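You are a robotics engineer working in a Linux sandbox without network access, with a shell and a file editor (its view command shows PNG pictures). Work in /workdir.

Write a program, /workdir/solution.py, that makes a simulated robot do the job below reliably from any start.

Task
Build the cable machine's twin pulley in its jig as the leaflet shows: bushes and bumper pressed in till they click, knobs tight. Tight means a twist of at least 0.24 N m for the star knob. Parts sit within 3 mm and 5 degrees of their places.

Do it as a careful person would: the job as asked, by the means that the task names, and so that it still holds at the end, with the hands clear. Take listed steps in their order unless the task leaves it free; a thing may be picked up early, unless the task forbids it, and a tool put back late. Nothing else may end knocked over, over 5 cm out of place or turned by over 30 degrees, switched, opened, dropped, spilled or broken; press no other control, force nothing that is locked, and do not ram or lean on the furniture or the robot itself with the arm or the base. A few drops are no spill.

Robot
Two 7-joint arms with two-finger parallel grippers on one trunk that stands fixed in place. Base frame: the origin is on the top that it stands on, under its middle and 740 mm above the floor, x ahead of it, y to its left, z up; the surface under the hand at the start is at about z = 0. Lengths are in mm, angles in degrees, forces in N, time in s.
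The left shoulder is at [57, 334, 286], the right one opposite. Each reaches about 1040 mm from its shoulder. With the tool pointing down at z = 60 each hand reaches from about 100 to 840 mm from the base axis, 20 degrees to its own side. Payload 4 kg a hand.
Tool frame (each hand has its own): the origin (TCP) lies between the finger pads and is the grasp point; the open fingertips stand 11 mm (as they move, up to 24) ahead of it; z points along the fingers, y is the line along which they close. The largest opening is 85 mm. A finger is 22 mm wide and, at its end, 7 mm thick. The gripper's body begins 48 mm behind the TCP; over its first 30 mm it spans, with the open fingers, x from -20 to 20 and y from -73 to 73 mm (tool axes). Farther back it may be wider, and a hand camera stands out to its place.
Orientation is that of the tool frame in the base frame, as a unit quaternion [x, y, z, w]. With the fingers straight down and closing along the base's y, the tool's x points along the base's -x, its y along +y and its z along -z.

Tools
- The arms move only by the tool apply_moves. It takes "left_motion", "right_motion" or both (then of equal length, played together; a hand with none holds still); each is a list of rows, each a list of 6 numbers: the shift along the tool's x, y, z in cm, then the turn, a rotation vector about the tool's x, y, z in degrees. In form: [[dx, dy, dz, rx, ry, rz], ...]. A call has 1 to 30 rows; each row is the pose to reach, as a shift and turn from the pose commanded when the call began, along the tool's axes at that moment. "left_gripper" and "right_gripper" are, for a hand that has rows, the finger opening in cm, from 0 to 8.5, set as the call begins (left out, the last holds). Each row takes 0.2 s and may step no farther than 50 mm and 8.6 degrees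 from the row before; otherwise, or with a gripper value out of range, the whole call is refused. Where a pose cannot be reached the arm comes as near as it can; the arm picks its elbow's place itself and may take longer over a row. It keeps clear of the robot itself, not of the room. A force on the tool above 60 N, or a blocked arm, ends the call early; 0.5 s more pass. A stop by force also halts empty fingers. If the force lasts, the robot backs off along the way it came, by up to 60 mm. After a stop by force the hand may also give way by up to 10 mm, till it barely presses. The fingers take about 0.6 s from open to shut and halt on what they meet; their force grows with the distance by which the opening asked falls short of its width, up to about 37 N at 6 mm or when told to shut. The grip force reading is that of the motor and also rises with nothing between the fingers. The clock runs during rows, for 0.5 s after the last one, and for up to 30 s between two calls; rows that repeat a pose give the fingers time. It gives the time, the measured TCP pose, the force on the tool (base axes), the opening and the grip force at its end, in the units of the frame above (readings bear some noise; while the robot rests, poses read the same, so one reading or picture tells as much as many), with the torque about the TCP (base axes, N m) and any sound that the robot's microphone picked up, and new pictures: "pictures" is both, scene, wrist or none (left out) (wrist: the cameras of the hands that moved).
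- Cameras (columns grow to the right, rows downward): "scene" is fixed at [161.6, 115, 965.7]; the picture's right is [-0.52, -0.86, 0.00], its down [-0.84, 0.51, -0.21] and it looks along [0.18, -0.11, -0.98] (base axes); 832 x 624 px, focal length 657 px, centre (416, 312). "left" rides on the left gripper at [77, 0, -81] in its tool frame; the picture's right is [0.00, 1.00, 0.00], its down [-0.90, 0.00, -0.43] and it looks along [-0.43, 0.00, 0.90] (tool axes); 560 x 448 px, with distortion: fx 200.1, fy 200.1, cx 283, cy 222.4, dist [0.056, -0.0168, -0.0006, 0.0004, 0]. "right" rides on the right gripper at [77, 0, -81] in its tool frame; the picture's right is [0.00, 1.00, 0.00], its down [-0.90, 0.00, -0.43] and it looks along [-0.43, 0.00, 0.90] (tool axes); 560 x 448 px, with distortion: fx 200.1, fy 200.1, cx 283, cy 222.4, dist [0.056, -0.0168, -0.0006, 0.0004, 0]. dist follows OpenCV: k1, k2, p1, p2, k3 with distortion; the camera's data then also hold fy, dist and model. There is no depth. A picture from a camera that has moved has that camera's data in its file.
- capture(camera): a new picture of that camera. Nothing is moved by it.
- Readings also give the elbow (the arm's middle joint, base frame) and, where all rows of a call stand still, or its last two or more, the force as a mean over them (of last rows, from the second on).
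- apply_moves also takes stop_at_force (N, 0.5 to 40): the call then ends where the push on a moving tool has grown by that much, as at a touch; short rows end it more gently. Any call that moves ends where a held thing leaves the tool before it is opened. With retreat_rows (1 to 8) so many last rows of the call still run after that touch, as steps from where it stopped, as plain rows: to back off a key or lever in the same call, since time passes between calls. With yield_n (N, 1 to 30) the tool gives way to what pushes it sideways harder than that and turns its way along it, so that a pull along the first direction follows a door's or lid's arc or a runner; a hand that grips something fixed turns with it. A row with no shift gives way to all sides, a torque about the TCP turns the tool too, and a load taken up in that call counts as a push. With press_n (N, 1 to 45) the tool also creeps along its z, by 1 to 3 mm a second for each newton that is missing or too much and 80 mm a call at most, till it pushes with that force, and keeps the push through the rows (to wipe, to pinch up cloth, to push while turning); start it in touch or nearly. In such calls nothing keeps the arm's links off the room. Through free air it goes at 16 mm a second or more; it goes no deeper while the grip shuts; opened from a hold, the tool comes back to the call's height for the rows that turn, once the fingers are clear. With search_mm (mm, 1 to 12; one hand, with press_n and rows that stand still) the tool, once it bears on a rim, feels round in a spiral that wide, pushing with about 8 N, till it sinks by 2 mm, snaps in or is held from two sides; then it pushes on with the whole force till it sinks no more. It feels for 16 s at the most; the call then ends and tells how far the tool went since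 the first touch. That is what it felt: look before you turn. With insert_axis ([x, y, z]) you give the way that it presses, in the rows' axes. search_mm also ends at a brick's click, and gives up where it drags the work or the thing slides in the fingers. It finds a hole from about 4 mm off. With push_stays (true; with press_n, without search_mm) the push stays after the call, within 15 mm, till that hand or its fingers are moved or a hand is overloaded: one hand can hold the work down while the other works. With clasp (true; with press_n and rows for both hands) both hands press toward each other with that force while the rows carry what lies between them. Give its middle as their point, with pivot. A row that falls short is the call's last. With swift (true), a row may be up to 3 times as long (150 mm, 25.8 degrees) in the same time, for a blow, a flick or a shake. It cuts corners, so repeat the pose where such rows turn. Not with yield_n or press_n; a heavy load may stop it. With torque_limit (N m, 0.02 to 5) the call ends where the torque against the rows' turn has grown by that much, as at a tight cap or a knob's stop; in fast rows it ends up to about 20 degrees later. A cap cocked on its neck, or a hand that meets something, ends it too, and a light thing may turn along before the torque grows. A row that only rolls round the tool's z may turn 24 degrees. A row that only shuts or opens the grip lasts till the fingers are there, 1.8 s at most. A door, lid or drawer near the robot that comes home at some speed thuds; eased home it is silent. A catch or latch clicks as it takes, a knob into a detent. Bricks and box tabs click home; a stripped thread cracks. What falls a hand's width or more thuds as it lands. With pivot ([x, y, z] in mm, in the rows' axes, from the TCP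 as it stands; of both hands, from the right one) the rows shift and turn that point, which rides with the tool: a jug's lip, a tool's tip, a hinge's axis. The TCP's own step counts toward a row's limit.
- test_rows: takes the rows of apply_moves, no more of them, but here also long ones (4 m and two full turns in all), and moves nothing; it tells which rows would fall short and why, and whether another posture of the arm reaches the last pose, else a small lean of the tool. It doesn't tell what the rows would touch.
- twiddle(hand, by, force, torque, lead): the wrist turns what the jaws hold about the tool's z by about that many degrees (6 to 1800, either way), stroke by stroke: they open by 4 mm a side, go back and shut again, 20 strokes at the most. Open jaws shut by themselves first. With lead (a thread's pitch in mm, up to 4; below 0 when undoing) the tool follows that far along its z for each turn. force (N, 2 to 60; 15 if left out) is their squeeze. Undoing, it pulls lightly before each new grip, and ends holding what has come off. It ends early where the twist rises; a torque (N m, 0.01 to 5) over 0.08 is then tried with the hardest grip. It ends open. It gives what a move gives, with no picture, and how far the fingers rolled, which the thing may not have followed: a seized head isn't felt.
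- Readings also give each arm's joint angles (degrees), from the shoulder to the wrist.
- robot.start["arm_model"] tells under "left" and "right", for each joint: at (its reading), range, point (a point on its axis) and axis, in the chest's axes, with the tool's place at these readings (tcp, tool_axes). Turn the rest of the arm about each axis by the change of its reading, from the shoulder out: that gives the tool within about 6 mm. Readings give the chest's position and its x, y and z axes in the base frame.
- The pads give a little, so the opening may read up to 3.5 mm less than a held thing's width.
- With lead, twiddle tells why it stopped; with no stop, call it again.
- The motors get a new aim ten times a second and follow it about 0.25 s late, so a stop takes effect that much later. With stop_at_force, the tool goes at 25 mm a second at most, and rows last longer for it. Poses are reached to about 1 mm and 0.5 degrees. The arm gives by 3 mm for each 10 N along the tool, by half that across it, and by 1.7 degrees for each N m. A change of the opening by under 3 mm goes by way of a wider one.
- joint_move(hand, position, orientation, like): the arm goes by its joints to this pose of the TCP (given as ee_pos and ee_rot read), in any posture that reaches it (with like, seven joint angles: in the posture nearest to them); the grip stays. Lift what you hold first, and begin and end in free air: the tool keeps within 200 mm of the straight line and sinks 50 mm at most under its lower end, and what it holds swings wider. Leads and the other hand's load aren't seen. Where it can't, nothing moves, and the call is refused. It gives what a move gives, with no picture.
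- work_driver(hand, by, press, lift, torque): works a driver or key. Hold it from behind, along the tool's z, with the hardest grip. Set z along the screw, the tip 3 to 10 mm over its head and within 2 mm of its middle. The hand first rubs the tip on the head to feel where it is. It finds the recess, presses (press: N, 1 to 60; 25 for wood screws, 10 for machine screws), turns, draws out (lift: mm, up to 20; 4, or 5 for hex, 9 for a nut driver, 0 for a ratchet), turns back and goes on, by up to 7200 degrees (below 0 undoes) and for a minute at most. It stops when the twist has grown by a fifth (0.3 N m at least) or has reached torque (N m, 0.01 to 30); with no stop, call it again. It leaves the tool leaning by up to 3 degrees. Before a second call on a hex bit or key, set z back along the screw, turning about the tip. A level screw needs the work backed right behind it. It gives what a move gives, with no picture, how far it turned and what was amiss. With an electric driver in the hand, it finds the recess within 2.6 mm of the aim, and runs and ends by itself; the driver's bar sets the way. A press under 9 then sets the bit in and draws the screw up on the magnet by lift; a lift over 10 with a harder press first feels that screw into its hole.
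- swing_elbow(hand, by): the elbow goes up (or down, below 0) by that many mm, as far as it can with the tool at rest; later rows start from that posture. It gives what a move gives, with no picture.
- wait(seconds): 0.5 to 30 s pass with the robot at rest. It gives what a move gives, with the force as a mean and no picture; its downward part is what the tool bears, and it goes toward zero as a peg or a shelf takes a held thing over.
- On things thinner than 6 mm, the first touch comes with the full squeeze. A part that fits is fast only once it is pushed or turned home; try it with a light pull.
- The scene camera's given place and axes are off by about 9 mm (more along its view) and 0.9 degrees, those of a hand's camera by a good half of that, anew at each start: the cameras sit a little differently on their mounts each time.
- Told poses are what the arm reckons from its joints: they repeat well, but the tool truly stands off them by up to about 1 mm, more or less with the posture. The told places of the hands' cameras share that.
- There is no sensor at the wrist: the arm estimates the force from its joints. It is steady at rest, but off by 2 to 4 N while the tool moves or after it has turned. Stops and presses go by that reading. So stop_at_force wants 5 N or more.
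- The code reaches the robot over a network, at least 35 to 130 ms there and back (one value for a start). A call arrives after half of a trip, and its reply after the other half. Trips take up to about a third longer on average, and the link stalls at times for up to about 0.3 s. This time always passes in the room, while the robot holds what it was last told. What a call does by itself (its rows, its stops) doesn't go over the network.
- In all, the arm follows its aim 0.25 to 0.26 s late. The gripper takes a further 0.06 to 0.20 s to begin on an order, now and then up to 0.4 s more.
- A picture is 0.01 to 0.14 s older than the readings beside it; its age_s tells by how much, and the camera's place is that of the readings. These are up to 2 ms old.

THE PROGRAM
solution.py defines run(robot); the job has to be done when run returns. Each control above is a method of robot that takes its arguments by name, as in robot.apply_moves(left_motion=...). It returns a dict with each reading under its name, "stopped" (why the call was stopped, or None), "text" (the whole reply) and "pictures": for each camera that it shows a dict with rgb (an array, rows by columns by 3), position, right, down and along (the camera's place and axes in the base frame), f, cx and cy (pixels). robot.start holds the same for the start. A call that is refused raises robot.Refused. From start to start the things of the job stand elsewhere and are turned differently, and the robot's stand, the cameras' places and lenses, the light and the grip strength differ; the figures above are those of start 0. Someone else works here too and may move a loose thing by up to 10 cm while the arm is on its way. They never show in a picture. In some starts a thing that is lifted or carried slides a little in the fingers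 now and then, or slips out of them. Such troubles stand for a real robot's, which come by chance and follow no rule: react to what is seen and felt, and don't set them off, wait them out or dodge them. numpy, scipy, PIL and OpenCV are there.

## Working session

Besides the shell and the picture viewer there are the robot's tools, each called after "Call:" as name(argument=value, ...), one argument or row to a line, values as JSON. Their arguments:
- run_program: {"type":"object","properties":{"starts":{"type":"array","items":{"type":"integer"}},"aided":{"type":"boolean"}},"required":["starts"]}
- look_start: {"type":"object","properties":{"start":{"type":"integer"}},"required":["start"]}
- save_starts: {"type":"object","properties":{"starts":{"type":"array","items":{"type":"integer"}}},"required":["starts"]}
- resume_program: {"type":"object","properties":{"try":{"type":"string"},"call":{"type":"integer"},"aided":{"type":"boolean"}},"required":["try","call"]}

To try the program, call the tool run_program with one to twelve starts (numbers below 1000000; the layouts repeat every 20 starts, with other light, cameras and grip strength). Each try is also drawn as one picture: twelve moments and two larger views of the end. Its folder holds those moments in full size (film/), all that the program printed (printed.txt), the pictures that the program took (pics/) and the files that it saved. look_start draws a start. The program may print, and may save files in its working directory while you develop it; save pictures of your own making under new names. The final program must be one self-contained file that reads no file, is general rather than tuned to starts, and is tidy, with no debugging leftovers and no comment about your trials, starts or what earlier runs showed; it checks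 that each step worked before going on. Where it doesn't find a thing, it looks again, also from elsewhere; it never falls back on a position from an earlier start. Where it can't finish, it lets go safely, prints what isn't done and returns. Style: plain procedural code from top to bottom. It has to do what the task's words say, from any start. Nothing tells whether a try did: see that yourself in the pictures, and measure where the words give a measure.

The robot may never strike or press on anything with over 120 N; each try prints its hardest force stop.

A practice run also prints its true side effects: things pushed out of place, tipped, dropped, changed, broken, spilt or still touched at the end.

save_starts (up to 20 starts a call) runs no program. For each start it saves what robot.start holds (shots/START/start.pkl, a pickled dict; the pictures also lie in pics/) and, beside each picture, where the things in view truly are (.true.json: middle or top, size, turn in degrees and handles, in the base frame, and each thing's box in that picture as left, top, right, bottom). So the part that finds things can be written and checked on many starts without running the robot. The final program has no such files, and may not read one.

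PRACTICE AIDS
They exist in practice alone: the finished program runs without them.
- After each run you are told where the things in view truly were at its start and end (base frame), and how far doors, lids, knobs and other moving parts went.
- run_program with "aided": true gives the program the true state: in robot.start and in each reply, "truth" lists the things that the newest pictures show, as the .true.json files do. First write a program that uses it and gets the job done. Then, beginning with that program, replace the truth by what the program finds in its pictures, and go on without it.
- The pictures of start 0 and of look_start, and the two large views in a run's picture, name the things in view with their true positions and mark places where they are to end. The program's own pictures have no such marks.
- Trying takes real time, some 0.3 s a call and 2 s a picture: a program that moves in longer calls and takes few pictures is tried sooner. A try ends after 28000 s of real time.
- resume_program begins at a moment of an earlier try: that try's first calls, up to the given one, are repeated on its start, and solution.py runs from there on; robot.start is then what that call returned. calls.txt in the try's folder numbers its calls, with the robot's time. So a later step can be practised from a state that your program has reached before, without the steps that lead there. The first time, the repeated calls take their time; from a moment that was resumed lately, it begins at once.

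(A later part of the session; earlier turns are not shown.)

View /workdir/v/a.png

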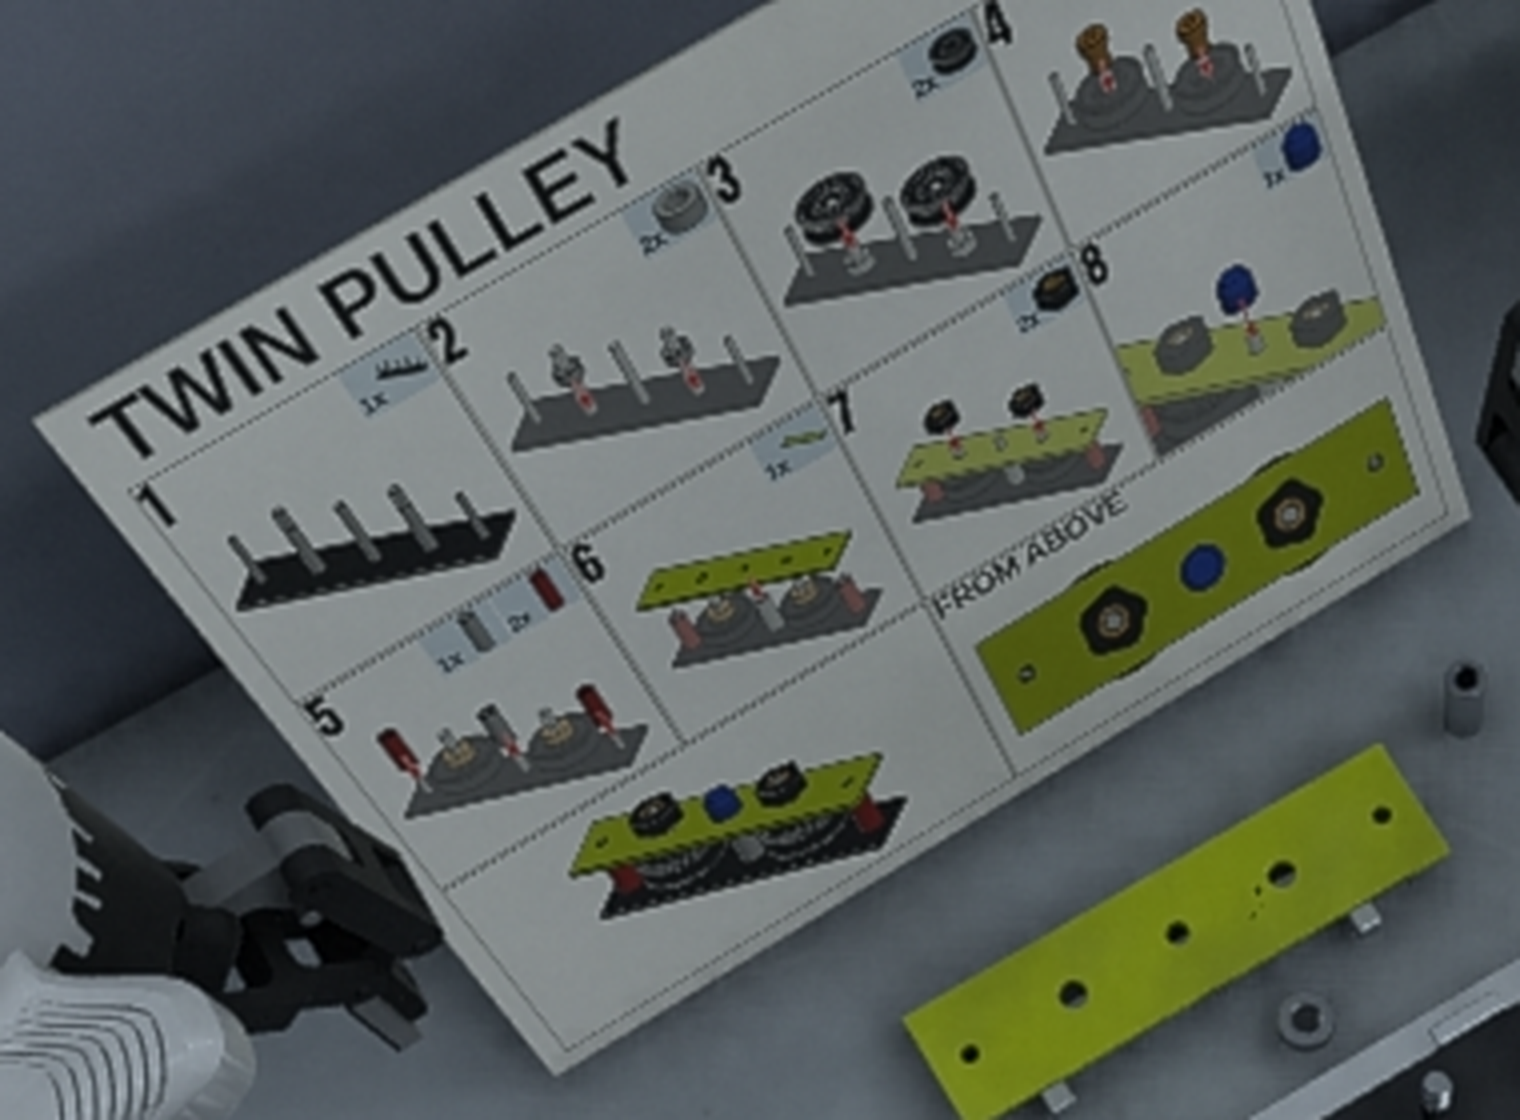

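View /workdir/v/s0.png

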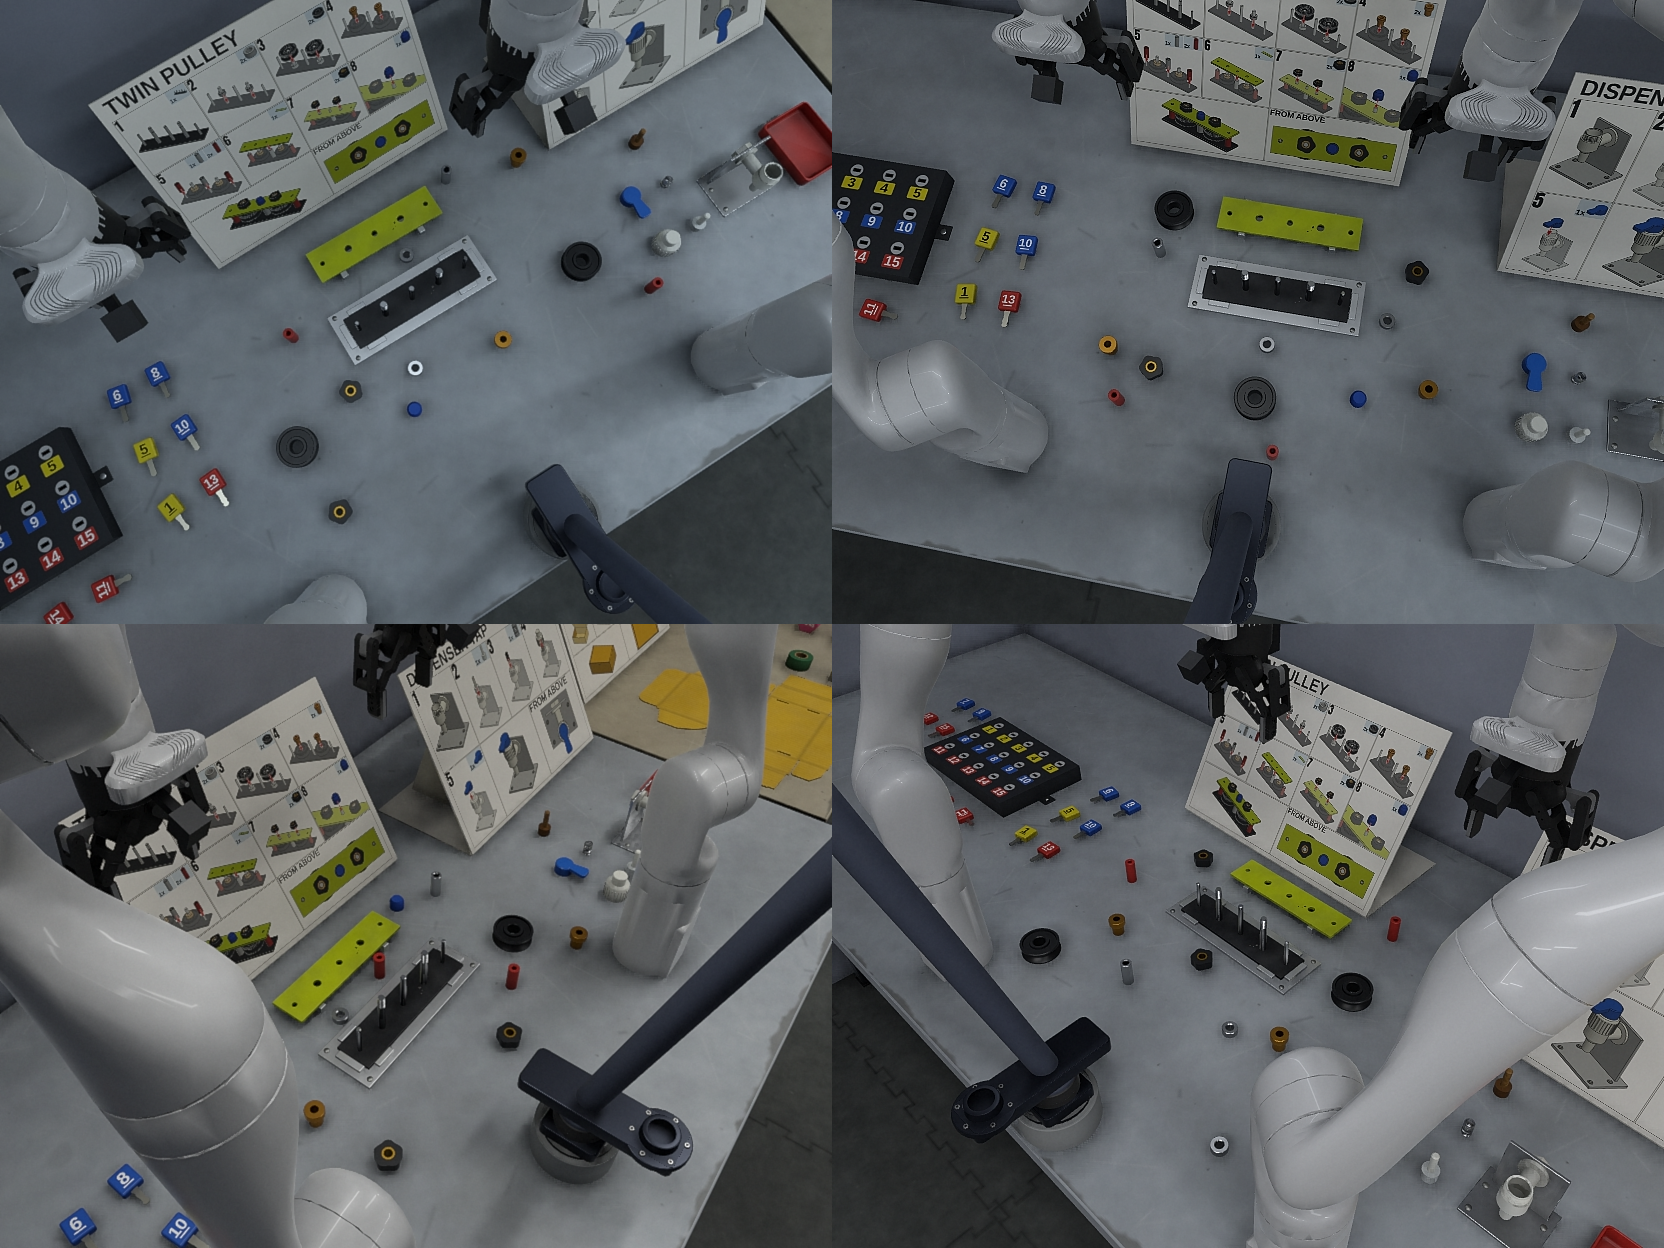

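View /workdir/v/s1.png

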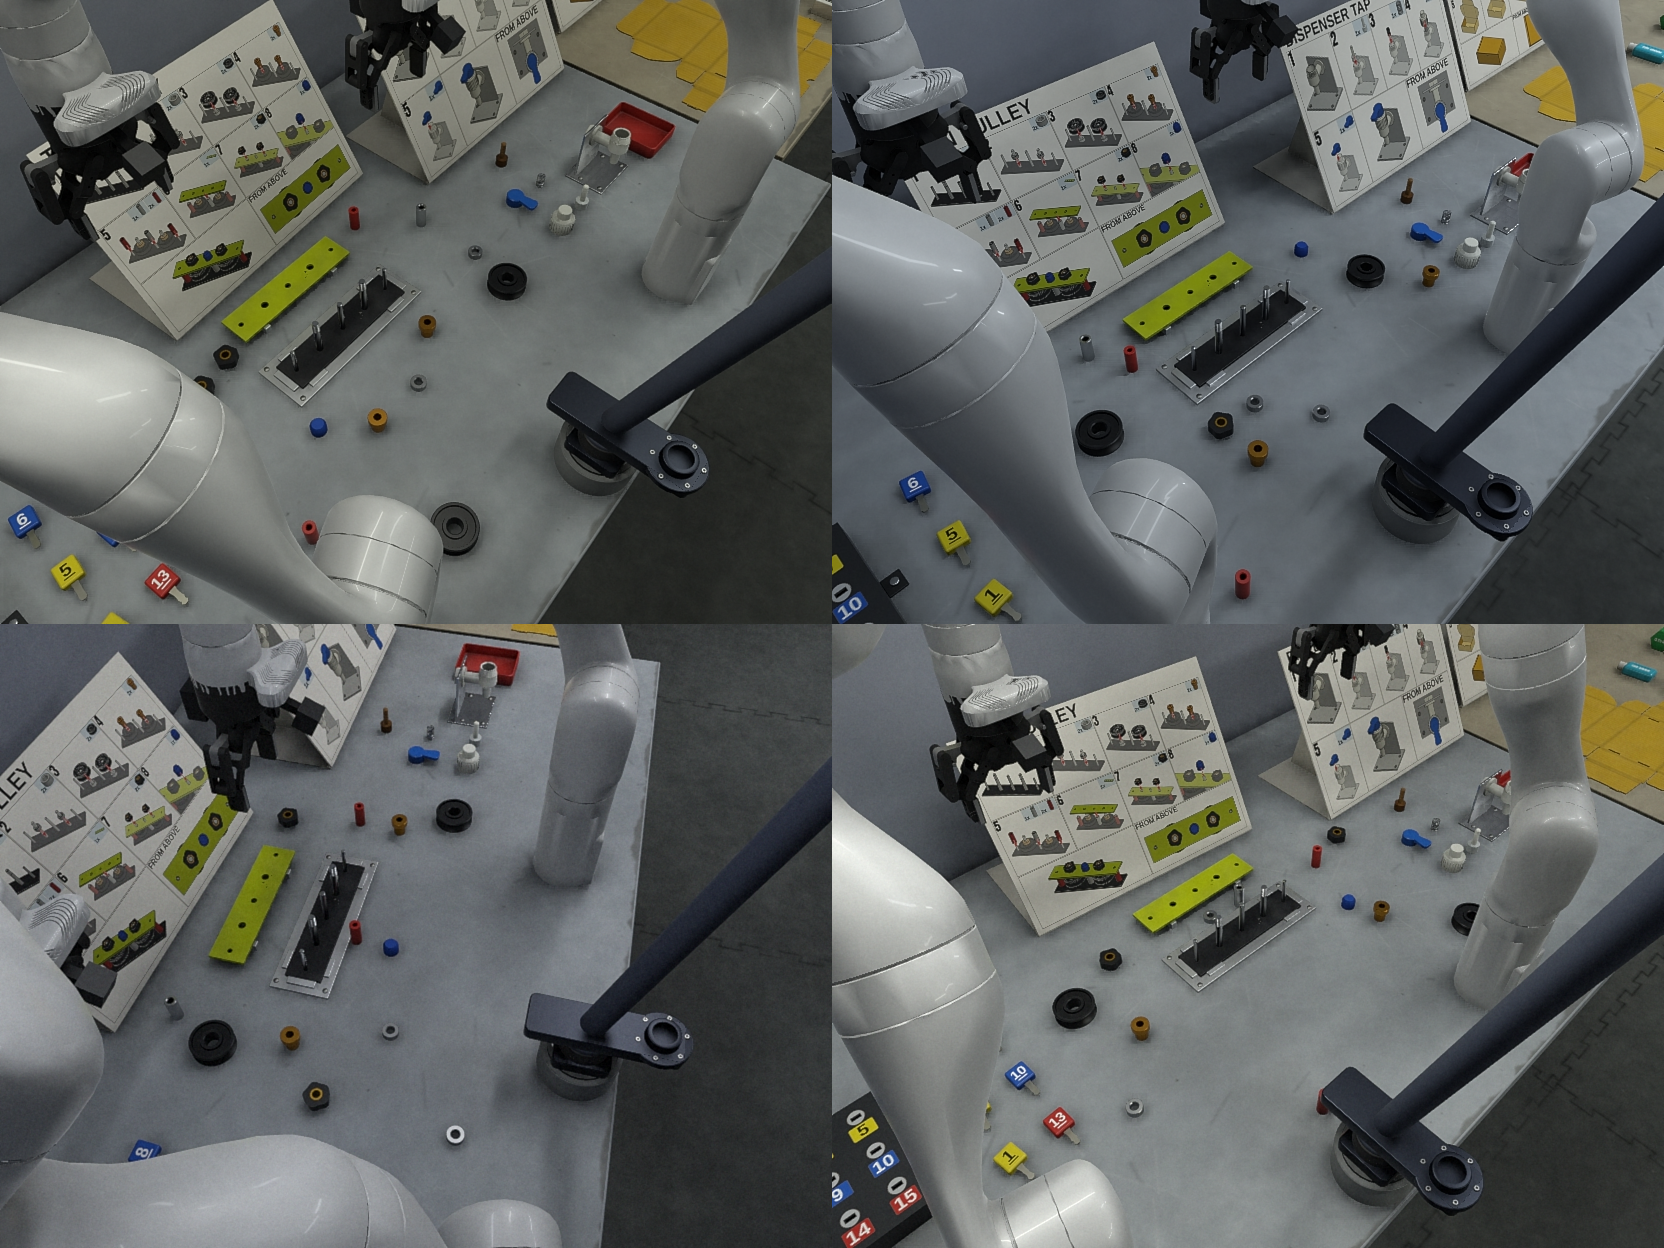

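View /workdir/v/s2.png

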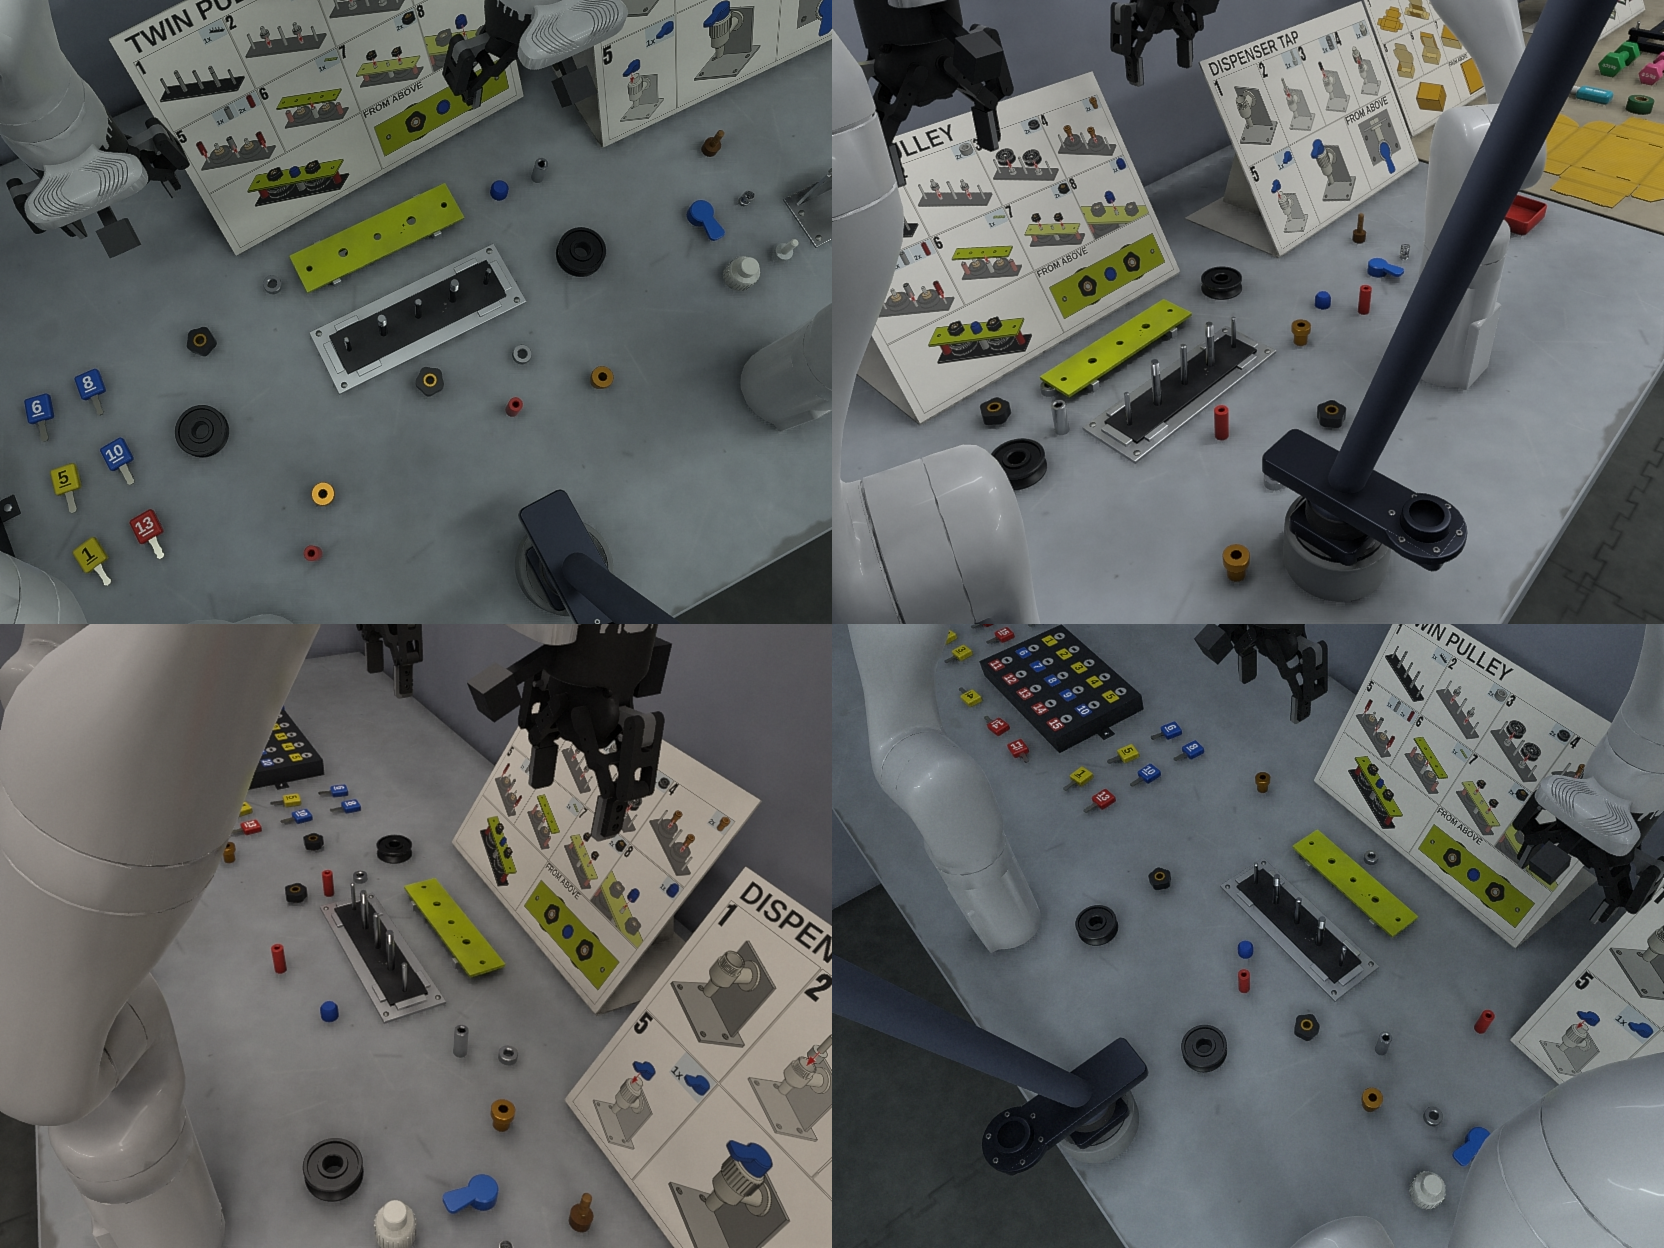

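```bash
cd /workdir; cat > truth.py <<'E'
import json,pickle,numpy as np
def things(i):
    T={}
    for c in ['scene','left','right']:
        for t in json.load(open(f'/workdir/shots/{i}/pics/000_{c}.true.json'))['things']:
            T[(t['name'],tuple(t['centre']))]=t
    return [T[k] for k in sorted(T)]
E
python3 -c "
from truth import *
import matplotlib; matplotlib.use('Agg')
" ; python3 -c "
from truth import *
K=['short spacer','pulley wheel','brass bush','cable guard','long spacer','star knob','rubber bumper']
for i in range(20):
    T=things(i); s=pickle.load(open(f'shots/{i}/start.pkl','rb'))
    cov=[t for t in T if t['name']=='cover plate'][0]
    P=np.array([t['centre'] for t in T if t['name'] in K])
    D=np.linalg.norm(P[:,None,:2]-P[None,:,:2],axis=2)+np.eye(len(P))*999
    print(i,len(P),'cover',cov['centre'],cov['yaw'],'x',P[:,0].min(),P[:,0].max(),'y',P[:,1].min(),P[:,1].max(),'mind',D.min().round(),'tilt',max(t['tilt'] for t in T if t['name'] in K),[(t['name'],t['centre'],t['yaw']) for t in T if t['name'] in('pulley frame','pulley leaflet','tap leaflet')], s['chest position'], s['left_ee_rot'])
print(set(t['name'] for i in range(20) for t in things(i)))
"
```

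```text
0 12 cover [491.0, 7.0, 15.0] -90.0 x 167.0 513.0 y -302.0 264.0 mind 61.0 tilt 0 [('pulley frame', [376.0, 10.0, 38.0], -90.0)] [-0.1, -0.0, 285.9] [0.001, 1.0, -0.001, -0.001]
1 12 cover [436.0, 10.0, 15.0] -90.0 x 99.0 429.0 y -216.0 229.0 mind 62.0 tilt 0 [] [-0.1, 0.2, 286.0] [0.0, 1.0, 0.001, 0.0]
2 12 cover [386.0, -40.0, 15.0] -90.0 x 136.0 398.0 y -280.0 269.0 mind 56.0 tilt 0 [('pulley leaflet', [561.0, -62.0, 133.0], -92.0)] [0.0, 0.1, 285.9] [-0.001, 1.0, 0.0, -0.001]
3 12 cover [486.0, 60.0, 15.0] -90.0 x 103.0 537.0 y -235.0 284.0 mind 70.0 tilt 0 [('pulley leaflet', [640.0, 159.0, 133.0], -91.0), ('tap leaflet', [565.0, -460.0, 133.0], -90.0)] [-0.0, -0.0, 285.7] [-0.001, 1.0, 0.0, 0.001]
4 12 cover [486.0, 60.0, 15.0] -90.0 x 79.0 501.0 y -176.0 298.0 mind 55.0 tilt 0 [('pulley frame', [376.0, 60.0, 38.0], -90.0), ('pulley leaflet', [653.0, 20.0, 133.0], -86.0)] [-0.0, 0.1, 285.8] [-0.001, 1.0, 0.0, 0.0]
5 12 cover [436.0, -40.0, 15.0] -90.0 x 68.0 450.0 y -324.0 247.0 mind 58.0 tilt 0 [('pulley leaflet', [623.0, 11.0, 133.0], -90.0)] [-0.2, 0.1, 285.6] [-0.001, 1.0, 0.001, 0.0]
6 12 cover [486.0, -140.0, 15.0] -90.0 x 128.0 520.0 y -382.0 129.0 mind 52.0 tilt 0 [('pulley frame', [376.0, -140.0, 38.0], -90.0)] [-0.1, -0.1, 285.8] [-0.001, 1.0, 0.0, 0.0]
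7 12 cover [486.0, -140.0, 15.0] -90.0 x 89.0 463.0 y -417.0 161.0 mind 55.0 tilt 0 [('pulley leaflet', [660.0, -124.0, 133.0], -95.0)] [0.1, 0.2, 285.7] [-0.001, 1.0, 0.0, 0.0]
8 12 cover [436.0, 10.0, 15.0] -90.0 x 135.0 442.0 y -207.0 293.0 mind 53.0 tilt 0 [('pulley frame', [326.0, 10.0, 38.0], -90.0), ('pulley leaflet', [608.0, -29.0, 133.0], -86.0)] [-0.0, 0.2, 285.7] [0.0, 1.0, 0.0, 0.0]
9 12 cover [386.0, -90.0, 15.0] -90.0 x 61.0 408.0 y -362.0 119.0 mind 56.0 tilt 0 [('pulley leaflet', [555.0, -66.0, 133.0], -91.0), ('tap leaflet', [465.0, -610.0, 133.0], -90.0)] [-0.2, -0.0, 285.9] [-0.001, 1.0, 0.0, 0.0]
10 12 cover [486.0, -40.0, 15.0] -90.0 x 214.0 490.0 y -347.0 264.0 mind 49.0 tilt 0 [('pulley frame', [376.0, -40.0, 38.0], -90.0), ('pulley leaflet', [677.0, -51.0, 133.0], -92.0)] [-0.2, -0.1, 285.8] [0.0, 1.0, 0.0, 0.0]
11 12 cover [486.0, 60.0, 15.0] -90.0 x 153.0 544.0 y -255.0 297.0 mind 58.0 tilt 0 [('tap leaflet', [565.0, -460.0, 133.0], -90.0)] [0.1, -0.1, 285.8] [0.0, 1.0, 0.0, 0.0]
12 12 cover [436.0, -90.0, 15.0] -90.0 x 75.0 476.0 y -338.0 221.0 mind 48.0 tilt 0 [('pulley leaflet', [627.0, -59.0, 133.0], -89.0)] [0.1, -0.1, 286.0] [-0.001, 1.0, 0.002, 0.001]
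13 10 cover [486.0, 60.0, 15.0] -90.0 x 266.0 552.0 y -232.0 382.0 mind 73.0 tilt 0 [('pulley frame', [376.0, 60.0, 38.0], -90.0), ('pulley leaflet', [650.0, 16.0, 133.0], -95.0)] [0.2, 0.2, 285.9] [0.0, 1.0, 0.0, 0.001]
14 12 cover [486.0, -40.0, 15.0] -90.0 x 69.0 481.0 y -299.0 264.0 mind 59.0 tilt 0 [('pulley frame', [376.0, -40.0, 38.0], -90.0), ('pulley leaflet', [652.0, 24.0, 133.0], -94.0)] [0.0, -0.0, 285.8] [-0.001, 1.0, 0.0, 0.0]
15 12 cover [386.0, -40.0, 15.0] -90.0 x 62.0 396.0 y -402.0 250.0 mind 55.0 tilt 0 [('pulley leaflet', [531.0, -96.0, 133.0], -89.0), ('tap leaflet', [465.0, -560.0, 133.0], -90.0)] [0.0, 0.1, 285.9] [-0.001, 1.0, 0.0, 0.001]
16 12 cover [486.0, 10.0, 15.0] -90.0 x 84.0 543.0 y -294.0 268.0 mind 63.0 tilt 0 [('tap leaflet', [565.0, -510.0, 133.0], -90.0)] [-0.0, -0.1, 285.8] [-0.001, 1.0, 0.0, 0.001]
17 12 cover [486.0, 60.0, 15.0] -90.0 x 77.0 492.0 y -162.0 364.0 mind 67.0 tilt 0 [('tap leaflet', [565.0, -460.0, 133.0], -90.0)] [-0.0, -0.0, 285.7] [0.0, 1.0, 0.0, 0.0]
18 12 cover [386.0, 10.0, 15.0] -90.0 x 11.0 355.0 y -313.0 282.0 mind 60.0 tilt 0 [('pulley frame', [276.0, 10.0, 38.0], -90.0), ('pulley leaflet', [553.0, 64.0, 133.0], -89.0), ('tap leaflet', [465.0, -510.0, 133.0], -90.0)] [-0.2, 0.0, 286.0] [0.001, 1.0, 0.0, 0.001]
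19 12 cover [486.0, 10.0, 15.0] -90.0 x 148.0 516.0 y -266.0 203.0 mind 58.0 tilt 0 [('pulley leaflet', [662.0, -58.0, 133.0], -93.0)] [0.0, -0.0, 285.8] [0.0, 1.0, 0.0, 0.0]
{'pulley wheel', 'tap leaflet', 'locker ten key', 'locker six key', 'pulley frame', 'pulley leaflet', 'brass bush', 'short spacer', 'tap bonnet', 'tap lever', 'cover plate', 'cable guard', 'rubber bumper', 'star knob', 'locker eight key', 'worn valve', 'long spacer'}Traceback (most recent call last):
  File "<string>", line 3, in <module>
    import matplotlib; matplotlib.use('Agg')
    ^^^^^^^^^^^^^^^^^
ModuleNotFoundError: No module named 'matplotlib'
```

```bash
cd /workdir; mkdir -p dev; cat > dev/base0.py <<'E'
import numpy as np, cv2, pickle, time
from scipy.spatial.transform import Rotation as Rot
S={}
def down(yaw,pitch=0):
    return Rot.from_euler('z',yaw,degrees=True).as_matrix()@np.diag([-1.,1,-1])@Rot.from_euler('y',pitch,degrees=True).as_matrix()
def meas(r,h): return np.array(r[h+'_ee_pos'],float),Rot.from_quat(r[h+'_ee_rot']).as_matrix()
def init(robot):
    S['robot']=robot; S['r']=robot.start; S['log']=[]
    for h in('left','right'): S[h]=meas(robot.start,h)
def go(h,p,R=None,grip=None,step=40,hold=0,**kw):
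    p0,R0=S[h]; p=np.array(p,float); R=R0 if R is None else R
    d=R0.T@(p-p0); w=Rot.from_matrix(R0.T@R).as_rotvec(degrees=True)
    n=max(1,int(np.ceil(max(np.linalg.norm(d)/step,np.linalg.norm(w)/8))))
    rows=[list(np.r_[d/10,w]*(i+1)/n) for i in range(n)]
    rows+=[rows[-1]]*hold
    a={h+'_motion':[[float(x) for x in r] for r in rows]}
    if grip is not None: a[h+'_gripper']=grip/10
    r=S['robot'].apply_moves(**a,**kw); S['r']=r
    S[h]=(p,R) if not r['stopped'] else meas(r,h)
    m=meas(r,h)
    print(h,'t',r['time_s'],'cmd',p.round(1),'err',(m[0]-p).round(1),Rot.from_matrix(m[1]@R.T).as_rotvec(degrees=True).round(2),'F',r[h+'_ft_force'],'open',r[h+'_opening'],r[h+'_finger_force'],'stop',r['stopped'])
    S['log'].append((h,p,R,r))
    return r
def dump():
    pickle.dump(S['log'],open('log.pkl','wb'))
E
cat > dev/e1.py <<'E'
def run(robot):
    init(robot)
    h='right'
    r=go(h,[400,10,150],down(0),pictures='wrist',hold=2); print(r['text'])
    go(h,[440,10,110],down(0),pictures='wrist',hold=2)
    go(h,[400,10,110],down(0),pictures='wrist',hold=2)
    go(h,[376,10,110],down(90),pictures='wrist',hold=2)
    go(h,[376,55,110],down(90),pictures='wrist',hold=2)
    go(h,[376,-35,110],down(90),pictures='wrist',hold=2)
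    go(h,[376,10,200],down(0),pictures='wrist',hold=2)
    go(h,[505,7,100],down(0),pictures='wrist',hold=2)
    for g in (60,40,25,15,0):
        go(h,[505,7,100],down(0),grip=g,pictures='wrist',hold=4)
    go(h,[400,10,120],down(0),grip=85,pictures='wrist',hold=2)
    for p in ([250,-68,62],[284,61,45],[303,158,50],[233,94,50],[290,-236,55],[202,-302,75],[513,-135,75]):
        q=S[h][0].copy(); q[2]=120; go(h,q); 
        go(h,[p[0],p[1],120],down(0)); go(h,p,pictures='wrist',hold=2)
    go(h,[480,-135,120])
    print(robot.test_rows(right_motion=[[38,11.2,0,0,0,0],[38,11.2,8,0,0,0]])['text'])
    dump()
E
cat dev/base0.py dev/e1.py > solution.py
```

```text
(no output)
```

Call:
run_program(
  starts=[0],
  aided=true,
)

```text
start 0: the program ran to its end; ended at 59 s after 37 calls; force stops 0; side effects: none; picture: runs/002_start0/film.png
truly, at the start (base frame, mm): short spacer middle [439.0, -18.0, 5.0], turned 80.0 degrees; pulley wheel middle [275.0, 264.0, 10.0], turned 68.0 degrees; cable guard middle [419.0, 192.0, 20.0], turned 159.0 degrees; short spacer middle [284.0, 61.0, 5.0], turned -29.0 degrees; pulley wheel middle [290.0, -236.0, 10.0], turned 27.0 degrees; cable guard middle [202.0, -302.0, 20.0], turned -155.0 degrees; long spacer middle [513.0, -135.0, 20.0], turned 155.0 degrees; cover plate middle [491.0, 7.0, 15.0], turned -90.0 degrees; brass bush middle [250.0, -68.0, 14.0], turned -29.0 degrees; star knob middle [303.0, 158.0, 9.0], turned 142.0 degrees; brass bush middle [479.0, -245.0, 14.0], turned -62.0 degrees; star knob middle [167.0, 256.0, 9.0], turned -53.0 degrees; rubber bumper middle [233.0, 94.0, 9.0], turned 171.0 degrees; locker eight key middle [464.0, 390.0, 6.0], turned -92.0 degrees; pulley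 frame middle [376.0, 10.0, 38.0], turned -90.0 degrees; locker ten key middle [374.0, 390.0, 6.0], turned -85.0 degrees
truly, at the end (base frame, mm): short spacer middle [439.0, -18.0, 5.0], turned 80.0 degrees; pulley wheel middle [275.0, 264.0, 10.0], turned 68.0 degrees; cable guard middle [419.0, 192.0, 20.0], turned 159.0 degrees; short spacer middle [284.0, 61.0, 5.0], turned -29.0 degrees; pulley wheel middle [290.0, -236.0, 10.0], turned 27.0 degrees; cable guard middle [202.0, -302.0, 20.0], turned -155.0 degrees; long spacer middle [513.0, -135.0, 20.0], turned 155.0 degrees; cover plate middle [491.0, 7.0, 15.0], turned -90.0 degrees; brass bush middle [250.0, -68.0, 14.0], turned -29.0 degrees; star knob middle [303.0, 158.0, 9.0], turned 142.0 degrees; brass bush middle [479.0, -245.0, 14.0], turned -62.0 degrees; star knob middle [167.0, 256.0, 9.0], turned -53.0 degrees; rubber bumper middle [233.0, 94.0, 9.0], turned 171.0 degrees; pulley leaflet middle [673.0, 30.0, 133.0], turned -88.0 degrees; pulley frame middle [376.0, 10.0, 38.0], turned -90.0 degrees; tap lever middle [323.0, -360.0, 9.0], turned -90.0 degrees
-68. 120.] err [-0.5 -0.5 -0.5] [-0.11 -0.23 -0.11] F [0.8, 0.9, -0.8] open 85.3 0.1 stop None
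right t 32.5 cmd [250. -68.  62.] err [-0.4 -0.1 -0.4] [-0.11 -0.11 -0.11] F [-0.3, 1.0, -0.9] open 85.3 0.0 stop None
right t 33.6 cmd [250. -68. 120.] err [0.4 0.1 0.1] [ 0.   -0.23 -0.11] F [0.2, 0.3, -1.7] open 85.3 0.1 stop None
right t 35.0 cmd [284.  61. 120.] err [-0.2 -0.1 -0.4] [-0.34  0.11 -0.11] F [1.0, 0.5, -0.2] open 85.3 0.1 stop None
right t 36.4 cmd [284.  61.  45.] err [-0.7 -0.3  0. ] [-0.11 -0.11 -0.11] F [-0.4, 0.3, -0.3] open 85.3 0.0 stop None
right t 37.5 cmd [284.  61. 120.] err [-0.2 -0.1 -0.1] [ 0.11 -0.23 -0.11] F [-0.6, 1.0, -1.3] open 85.3 0.0 stop None
right t 38.7 cmd [303. 158. 120.] err [-0.4 -0.5 -0.5] [-0.23  0.   -0.11] F [-0.4, 0.0, -1.0] open 85.3 0.1 stop None
right t 40.1 cmd [303. 158.  50.] err [-0.4 -0.2  0. ] [-0.11 -0.11 -0.11] F [1.3, 2.4, -1.0] open 85.3 0.0 stop None
right t 41.3 cmd [303. 158. 120.] err [ 0.  -0.5  0.9] [ 0.   -0.11 -0.11] F [-1.3, 1.1, -0.9] open 85.3 0.0 stop None
right t 42.6 cmd [233.  94. 120.] err [-0.5  0.3  0.3] [ 0.11 -0.34 -0.11] F [-0.7, -0.7, 0.4] open 85.3 0.1 stop None
right t 44.0 cmd [233.  94.  50.] err [-1.2 -0.3  0.1] [-0.11 -0.11 -0.11] F [0.7, 0.4, -0.3] open 85.3 0.1 stop None
right t 45.1 cmd [233.  94. 120.] err [-0.5 -0.1  0.3] [ 0.11 -0.11 -0.11] F [0.9, 1.3, -1.4] open 85.3 0.1 stop None
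right t 47.7 cmd [ 290. -236.  120.] err [-0.6  0.  -0.3] [ 0.11 -0.11 -0.11] F [0.9, 1.2, -1.0] open 85.3 0.0 stop None
right t 49.2 cmd [ 290. -236.   55.] err [ 0.   0.5 -0.6] [-0.11 -0.11 -0.11] F [0.9, 0.5, -0.5] open 85.3 0.1 stop None
right t 50.2 cmd [ 290. -236.  120.] err [-0.1  0.  -0.3] [-0.11 -0.34 -0.11] F [-0.3, 0.0, -1.1] open 85.3 0.0 stop None
right t 51.8 cmd [ 202. -302.  120.] err [34.6 25.6  0.2] [0.11 0.34 0.23] F [0.9, 1.0, -1.3] open 85.3 0.1 stop None
right t 52.6 cmd [ 202. -302.   75.] err [36.1 26.1 43. ] [0.   0.34 0.34] F [0.3, 0.7, -0.7] open 85.3 0.1 stop None
right t 53.7 cmd [ 202. -302.  120.] err [36.1 26.3 43.3] [0.   0.23 0.34] F [0.7, 0.1, -1.6] open 85.3 0.0 stop None
right t 56.3 cmd [ 513. -135.  120.] err [36.1 26.4 41.5] [-0.23  0.46  0.34] F [0.0, -1.0, -1.0] open 85.3 0.1 stop None
right t 57.7 cmd [ 513. -135.   75.] err [35.3 26.2 41.1] [-0.11  0.34  0.34] F [0.5, 1.4, -0.9] open 85.3 0.0 stop None
right t 58.7 cmd [ 480. -135.  120.] err [35.8 26.3 42.3] [-0.11  0.11  0.34] F [0.3, 0.7, -1.5] open 85.3 0.1 stop None
every row is in reach
```

```bash
cd /workdir; ls runs/002_start0 runs/002_start0/pics | head -70 | tr '\n' ' '; head -40 runs/002_start0/printed.txt | cut -c1-700; head -3 runs/002_start0/calls.txt | cut -c1-300
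cat > dev/mont.py <<'E'
import sys
from PIL import Image
def mont(files,out,cols=3,scale=1,crop=None):
    ims=[Image.open(f).convert('RGB') if isinstance(f,str) else Image.fromarray(f) for f in files]
    if crop: ims=[i.crop(crop) for i in ims]
    ims=[i.resize((int(i.width*scale),int(i.height*scale)),Image.LANCZOS) for i in ims]
    w,h=max(i.width for i in ims),max(i.height for i in ims); rows=(len(ims)+cols-1)//cols
    W=Image.new('RGB',(w*cols,h*rows))
    for k,i in enumerate(ims): W.paste(i,((k%cols)*w,(k//cols)*h))
    W.save(out)
E
python3 -c "
import sys,glob; sys.path.insert(0,'dev')
from mont import *
f=sorted(glob.glob('runs/002_start0/pics/*right.png')); print(f)
f=[x for x in f if '000_' not in x]
mont(f[:9],'v/a.png'); mont(f[9:],'v/b.png',4,0.8)"
```

```text
runs/002_start0: calls.txt film film.png log.pkl pics printed.txt solution.py  runs/002_start0/pics: 000_left.json 000_left.png 000_right.json 000_right.png 000_scene.json 000_scene.png 001_right.json 001_right.png 002_right.json 002_right.png 003_right.json 003_right.png 005_right.json 005_right.png 006_right.json 006_right.png 007_right.json 007_right.png 009_right.json 009_right.png 010_right.json 010_right.png 012_right.json 012_right.png 013_right.json 013_right.png 014_right.json 014_right.png 016_right.json 016_right.png 017_right.json 017_right.png 018_right.json 018_right.png 022_right.json 022_right.png 026_right.json 026_right.png 030_right.json 030_right.png 033_right.json 033_right.png 037_right.json 037_right.png 041_right.json 041_right.png 045_right.json 045_right.png right t 2.4 cmd [400.  10. 150.] err [ 0.1  0.3 -0.5] [ 0.    0.   -0.11] F [0.6, 0.0, -0.2] open 85.3 0.1 stop None
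time_s: 2.4
left_ee_pos: [471.4, 269.1, 334.7]
left_ee_rot: [0.001, 1.0, -0.001, -0.001]
left_ft_force: [0.6, 0.0, -0.5]
left_mean force: [0.45, 0.01, -0.41]
left_ft_torque: [0.0, -0.02, -0.16]
left_opening: 85.3
left_finger_force: 0.1
left_joint angles: [-33.3, 26.2, -64.9, 83.0, 23.5, 85.7, 149.1]
left_elbow: [205.8, 436.8, 666.0]
right_ee_pos: [400.1, 10.3, 149.5]
right_ee_rot: [0.001, 1.0, 0.0, 0.0]
right_ft_force: [0.6, 0.0, -0.2]
right_mean force: [0.8, 0.4, -0.74]
right_ft_torque: [0.04, 0.03, -0.03]
right_opening: 85.3
right_finger_force: 0.1
right_joint angles: [22.0, 38.0, -37.2, 92.2, 25.8, 58.7, 113.0]
right_elbow: [300.1, -241.1, 620.0]
right joints allow a turn about the tool's z of: [360.0, -90.0]
chest position: [-0.1, -0.0, 285.9]
chest axes: [[1.0, 0.0, 0.0], [0.0, 1.0, 0.0], [0.0, 0.0, 1.0]]
right t 3.9 cmd [440.  10. 110.] err [-0.5 -0.4 -0.1] [ 0.    0.   -0.11] F [0.3, -0.1, -0.7] open 85.3 0.0 stop None
right t 5.1 cmd [400.  10. 110.] err [-0.3 -0.1  0.2] [ 0.    0.   -0.11] F [1.7, 0.0, -0.9] open 85.3 0.1 stop None
right t 8.6 cmd [376.  10. 110.] err [-0.5  0.2 -0.2] [0.08 0.08 0.  ] F [-1.8, 0.5, 5.3] open 85.3 0.0 stop None
right t 10.0 cmd [376.  55. 110.] err [-0.4  0.2  0. ] [0.08 0.08 0.  ] F [-2.9, 0.5, 3.8] open 85.3 0.1 stop None
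right t 11.7 cmd [376. -35. 110.] err [-0.4  0.  -0.1] [0.08 0.08 0.  ] F [-1.7, 1.2, 4.2] open 85.3 0.0 stop None
right t 15.1 cmd [376.  10. 200.] err [0.1 0.  0.2] [ 0.   -0.11  0.  ] F [-0.8, 0.2, 0.5] open 85.3 0.1 stop None
right t 17.2 cmd [505.   7. 100.] err [-0.1  0.1 -0.2] [ 0.   -0.11  0.  ] F [-0.4, 1.3, -0.5] open 85.3 0.0 stop None
right t 19.2 cmd [505.   7. 100.] err [-0.2  0.1 -0.2] [ 0.   -0.11  0.  ] F [-0.3, 1.3, -0.5] open 60.0 0.0 stop None
right t 21.1 cmd [505.   7. 100.] err [-0.2  0.1 -0.2] [ 0.   -0.11  0.  ] F [-0.1, 1.3, -0.4] open 40.0 0.1 stop None
right t 23.1 cmd [505.   7. 100.] err [-0.2  0.1 -0.2] [ 0.   -0.11  0.  ] F [0.1, 1.5, -0.3] open 25.2 0.1 stop None
right t 24.9 cmd [505.   7. 100.] err [-0.2  0.1 -0.2] [ 0.   -0.11  0.  ] F [0.2, 1.5, -0.2] open 15.1 0.0 stop None
right t 26.8 cmd [505.   7. 100.] err [-0.2  0.1 -0.2] [ 0.   -0.11  0.  ] F [0.4, 1.7, -0.3] open 0.0 27.6 stop None
right t 28.4 cmd [400.  10. 120.] err [ 0.1 -0.2  0.3] [-0.11 -0.11 -0.11] F [1.5, 0.1, -0.4] open 85.3 0.0 stop None
right t 29.3 cmd [400.  10. 120.] err [ 0.1 -0.2  0.1] [-0.11 -0.11 -0.11] F [1.6, 0.3, -0.4] open 85.3 0.0 stop None
right t 31.1 cmd [250. -68. 120.] err [-0.5 -0.5 -0.5] [-0.11 -0.23 -0.11] F [0.8, 0.9, -0.8] open 85.3 0.1 stop None
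right t 32.5 cmd [250. -68.  62.] err [-0.4 -0.1 -0.4] [-0.11 -0.11 -0.11] F [-0.3, 1.0, -0.9] open 85.3 0.0 stop None
right t 33.6 cmd [250. -68. 120.] err [0.4 0.1 0.1] [ 0.   -0.23 -0.11] F [0.2, 0.3, -1.7] open 85.3 0.1 stop None
1 2.4 s apply_moves
2 3.9 s apply_moves
3 5.1 s apply_moves
['runs/002_start0/pics/000_right.png', 'runs/002_start0/pics/001_right.png', 'runs/002_start0/pics/002_right.png', 'runs/002_start0/pics/003_right.png', 'runs/002_start0/pics/005_right.png', 'runs/002_start0/pics/006_right.png', 'runs/002_start0/pics/007_right.png', 'runs/002_start0/pics/009_right.png', 'runs/002_start0/pics/010_right.png', 'runs/002_start0/pics/012_right.png', 'runs/002_start0/pics/013_right.png', 'runs/002_start0/pics/014_right.png', 'runs/002_start0/pics/016_right.png', 'runs/002_start0/pics/017_right.png', 'runs/002_start0/pics/018_right.png', 'runs/002_start0/pics/022_right.png', 'runs/002_start0/pics/026_right.png', 'runs/002_start0/pics/030_right.png', 'runs/002_start0/pics/033_right.png', 'runs/002_start0/pics/037_right.png', 'runs/002_start0/pics/041_right.png', 'runs/002_start0/pics/045_right.png']
```

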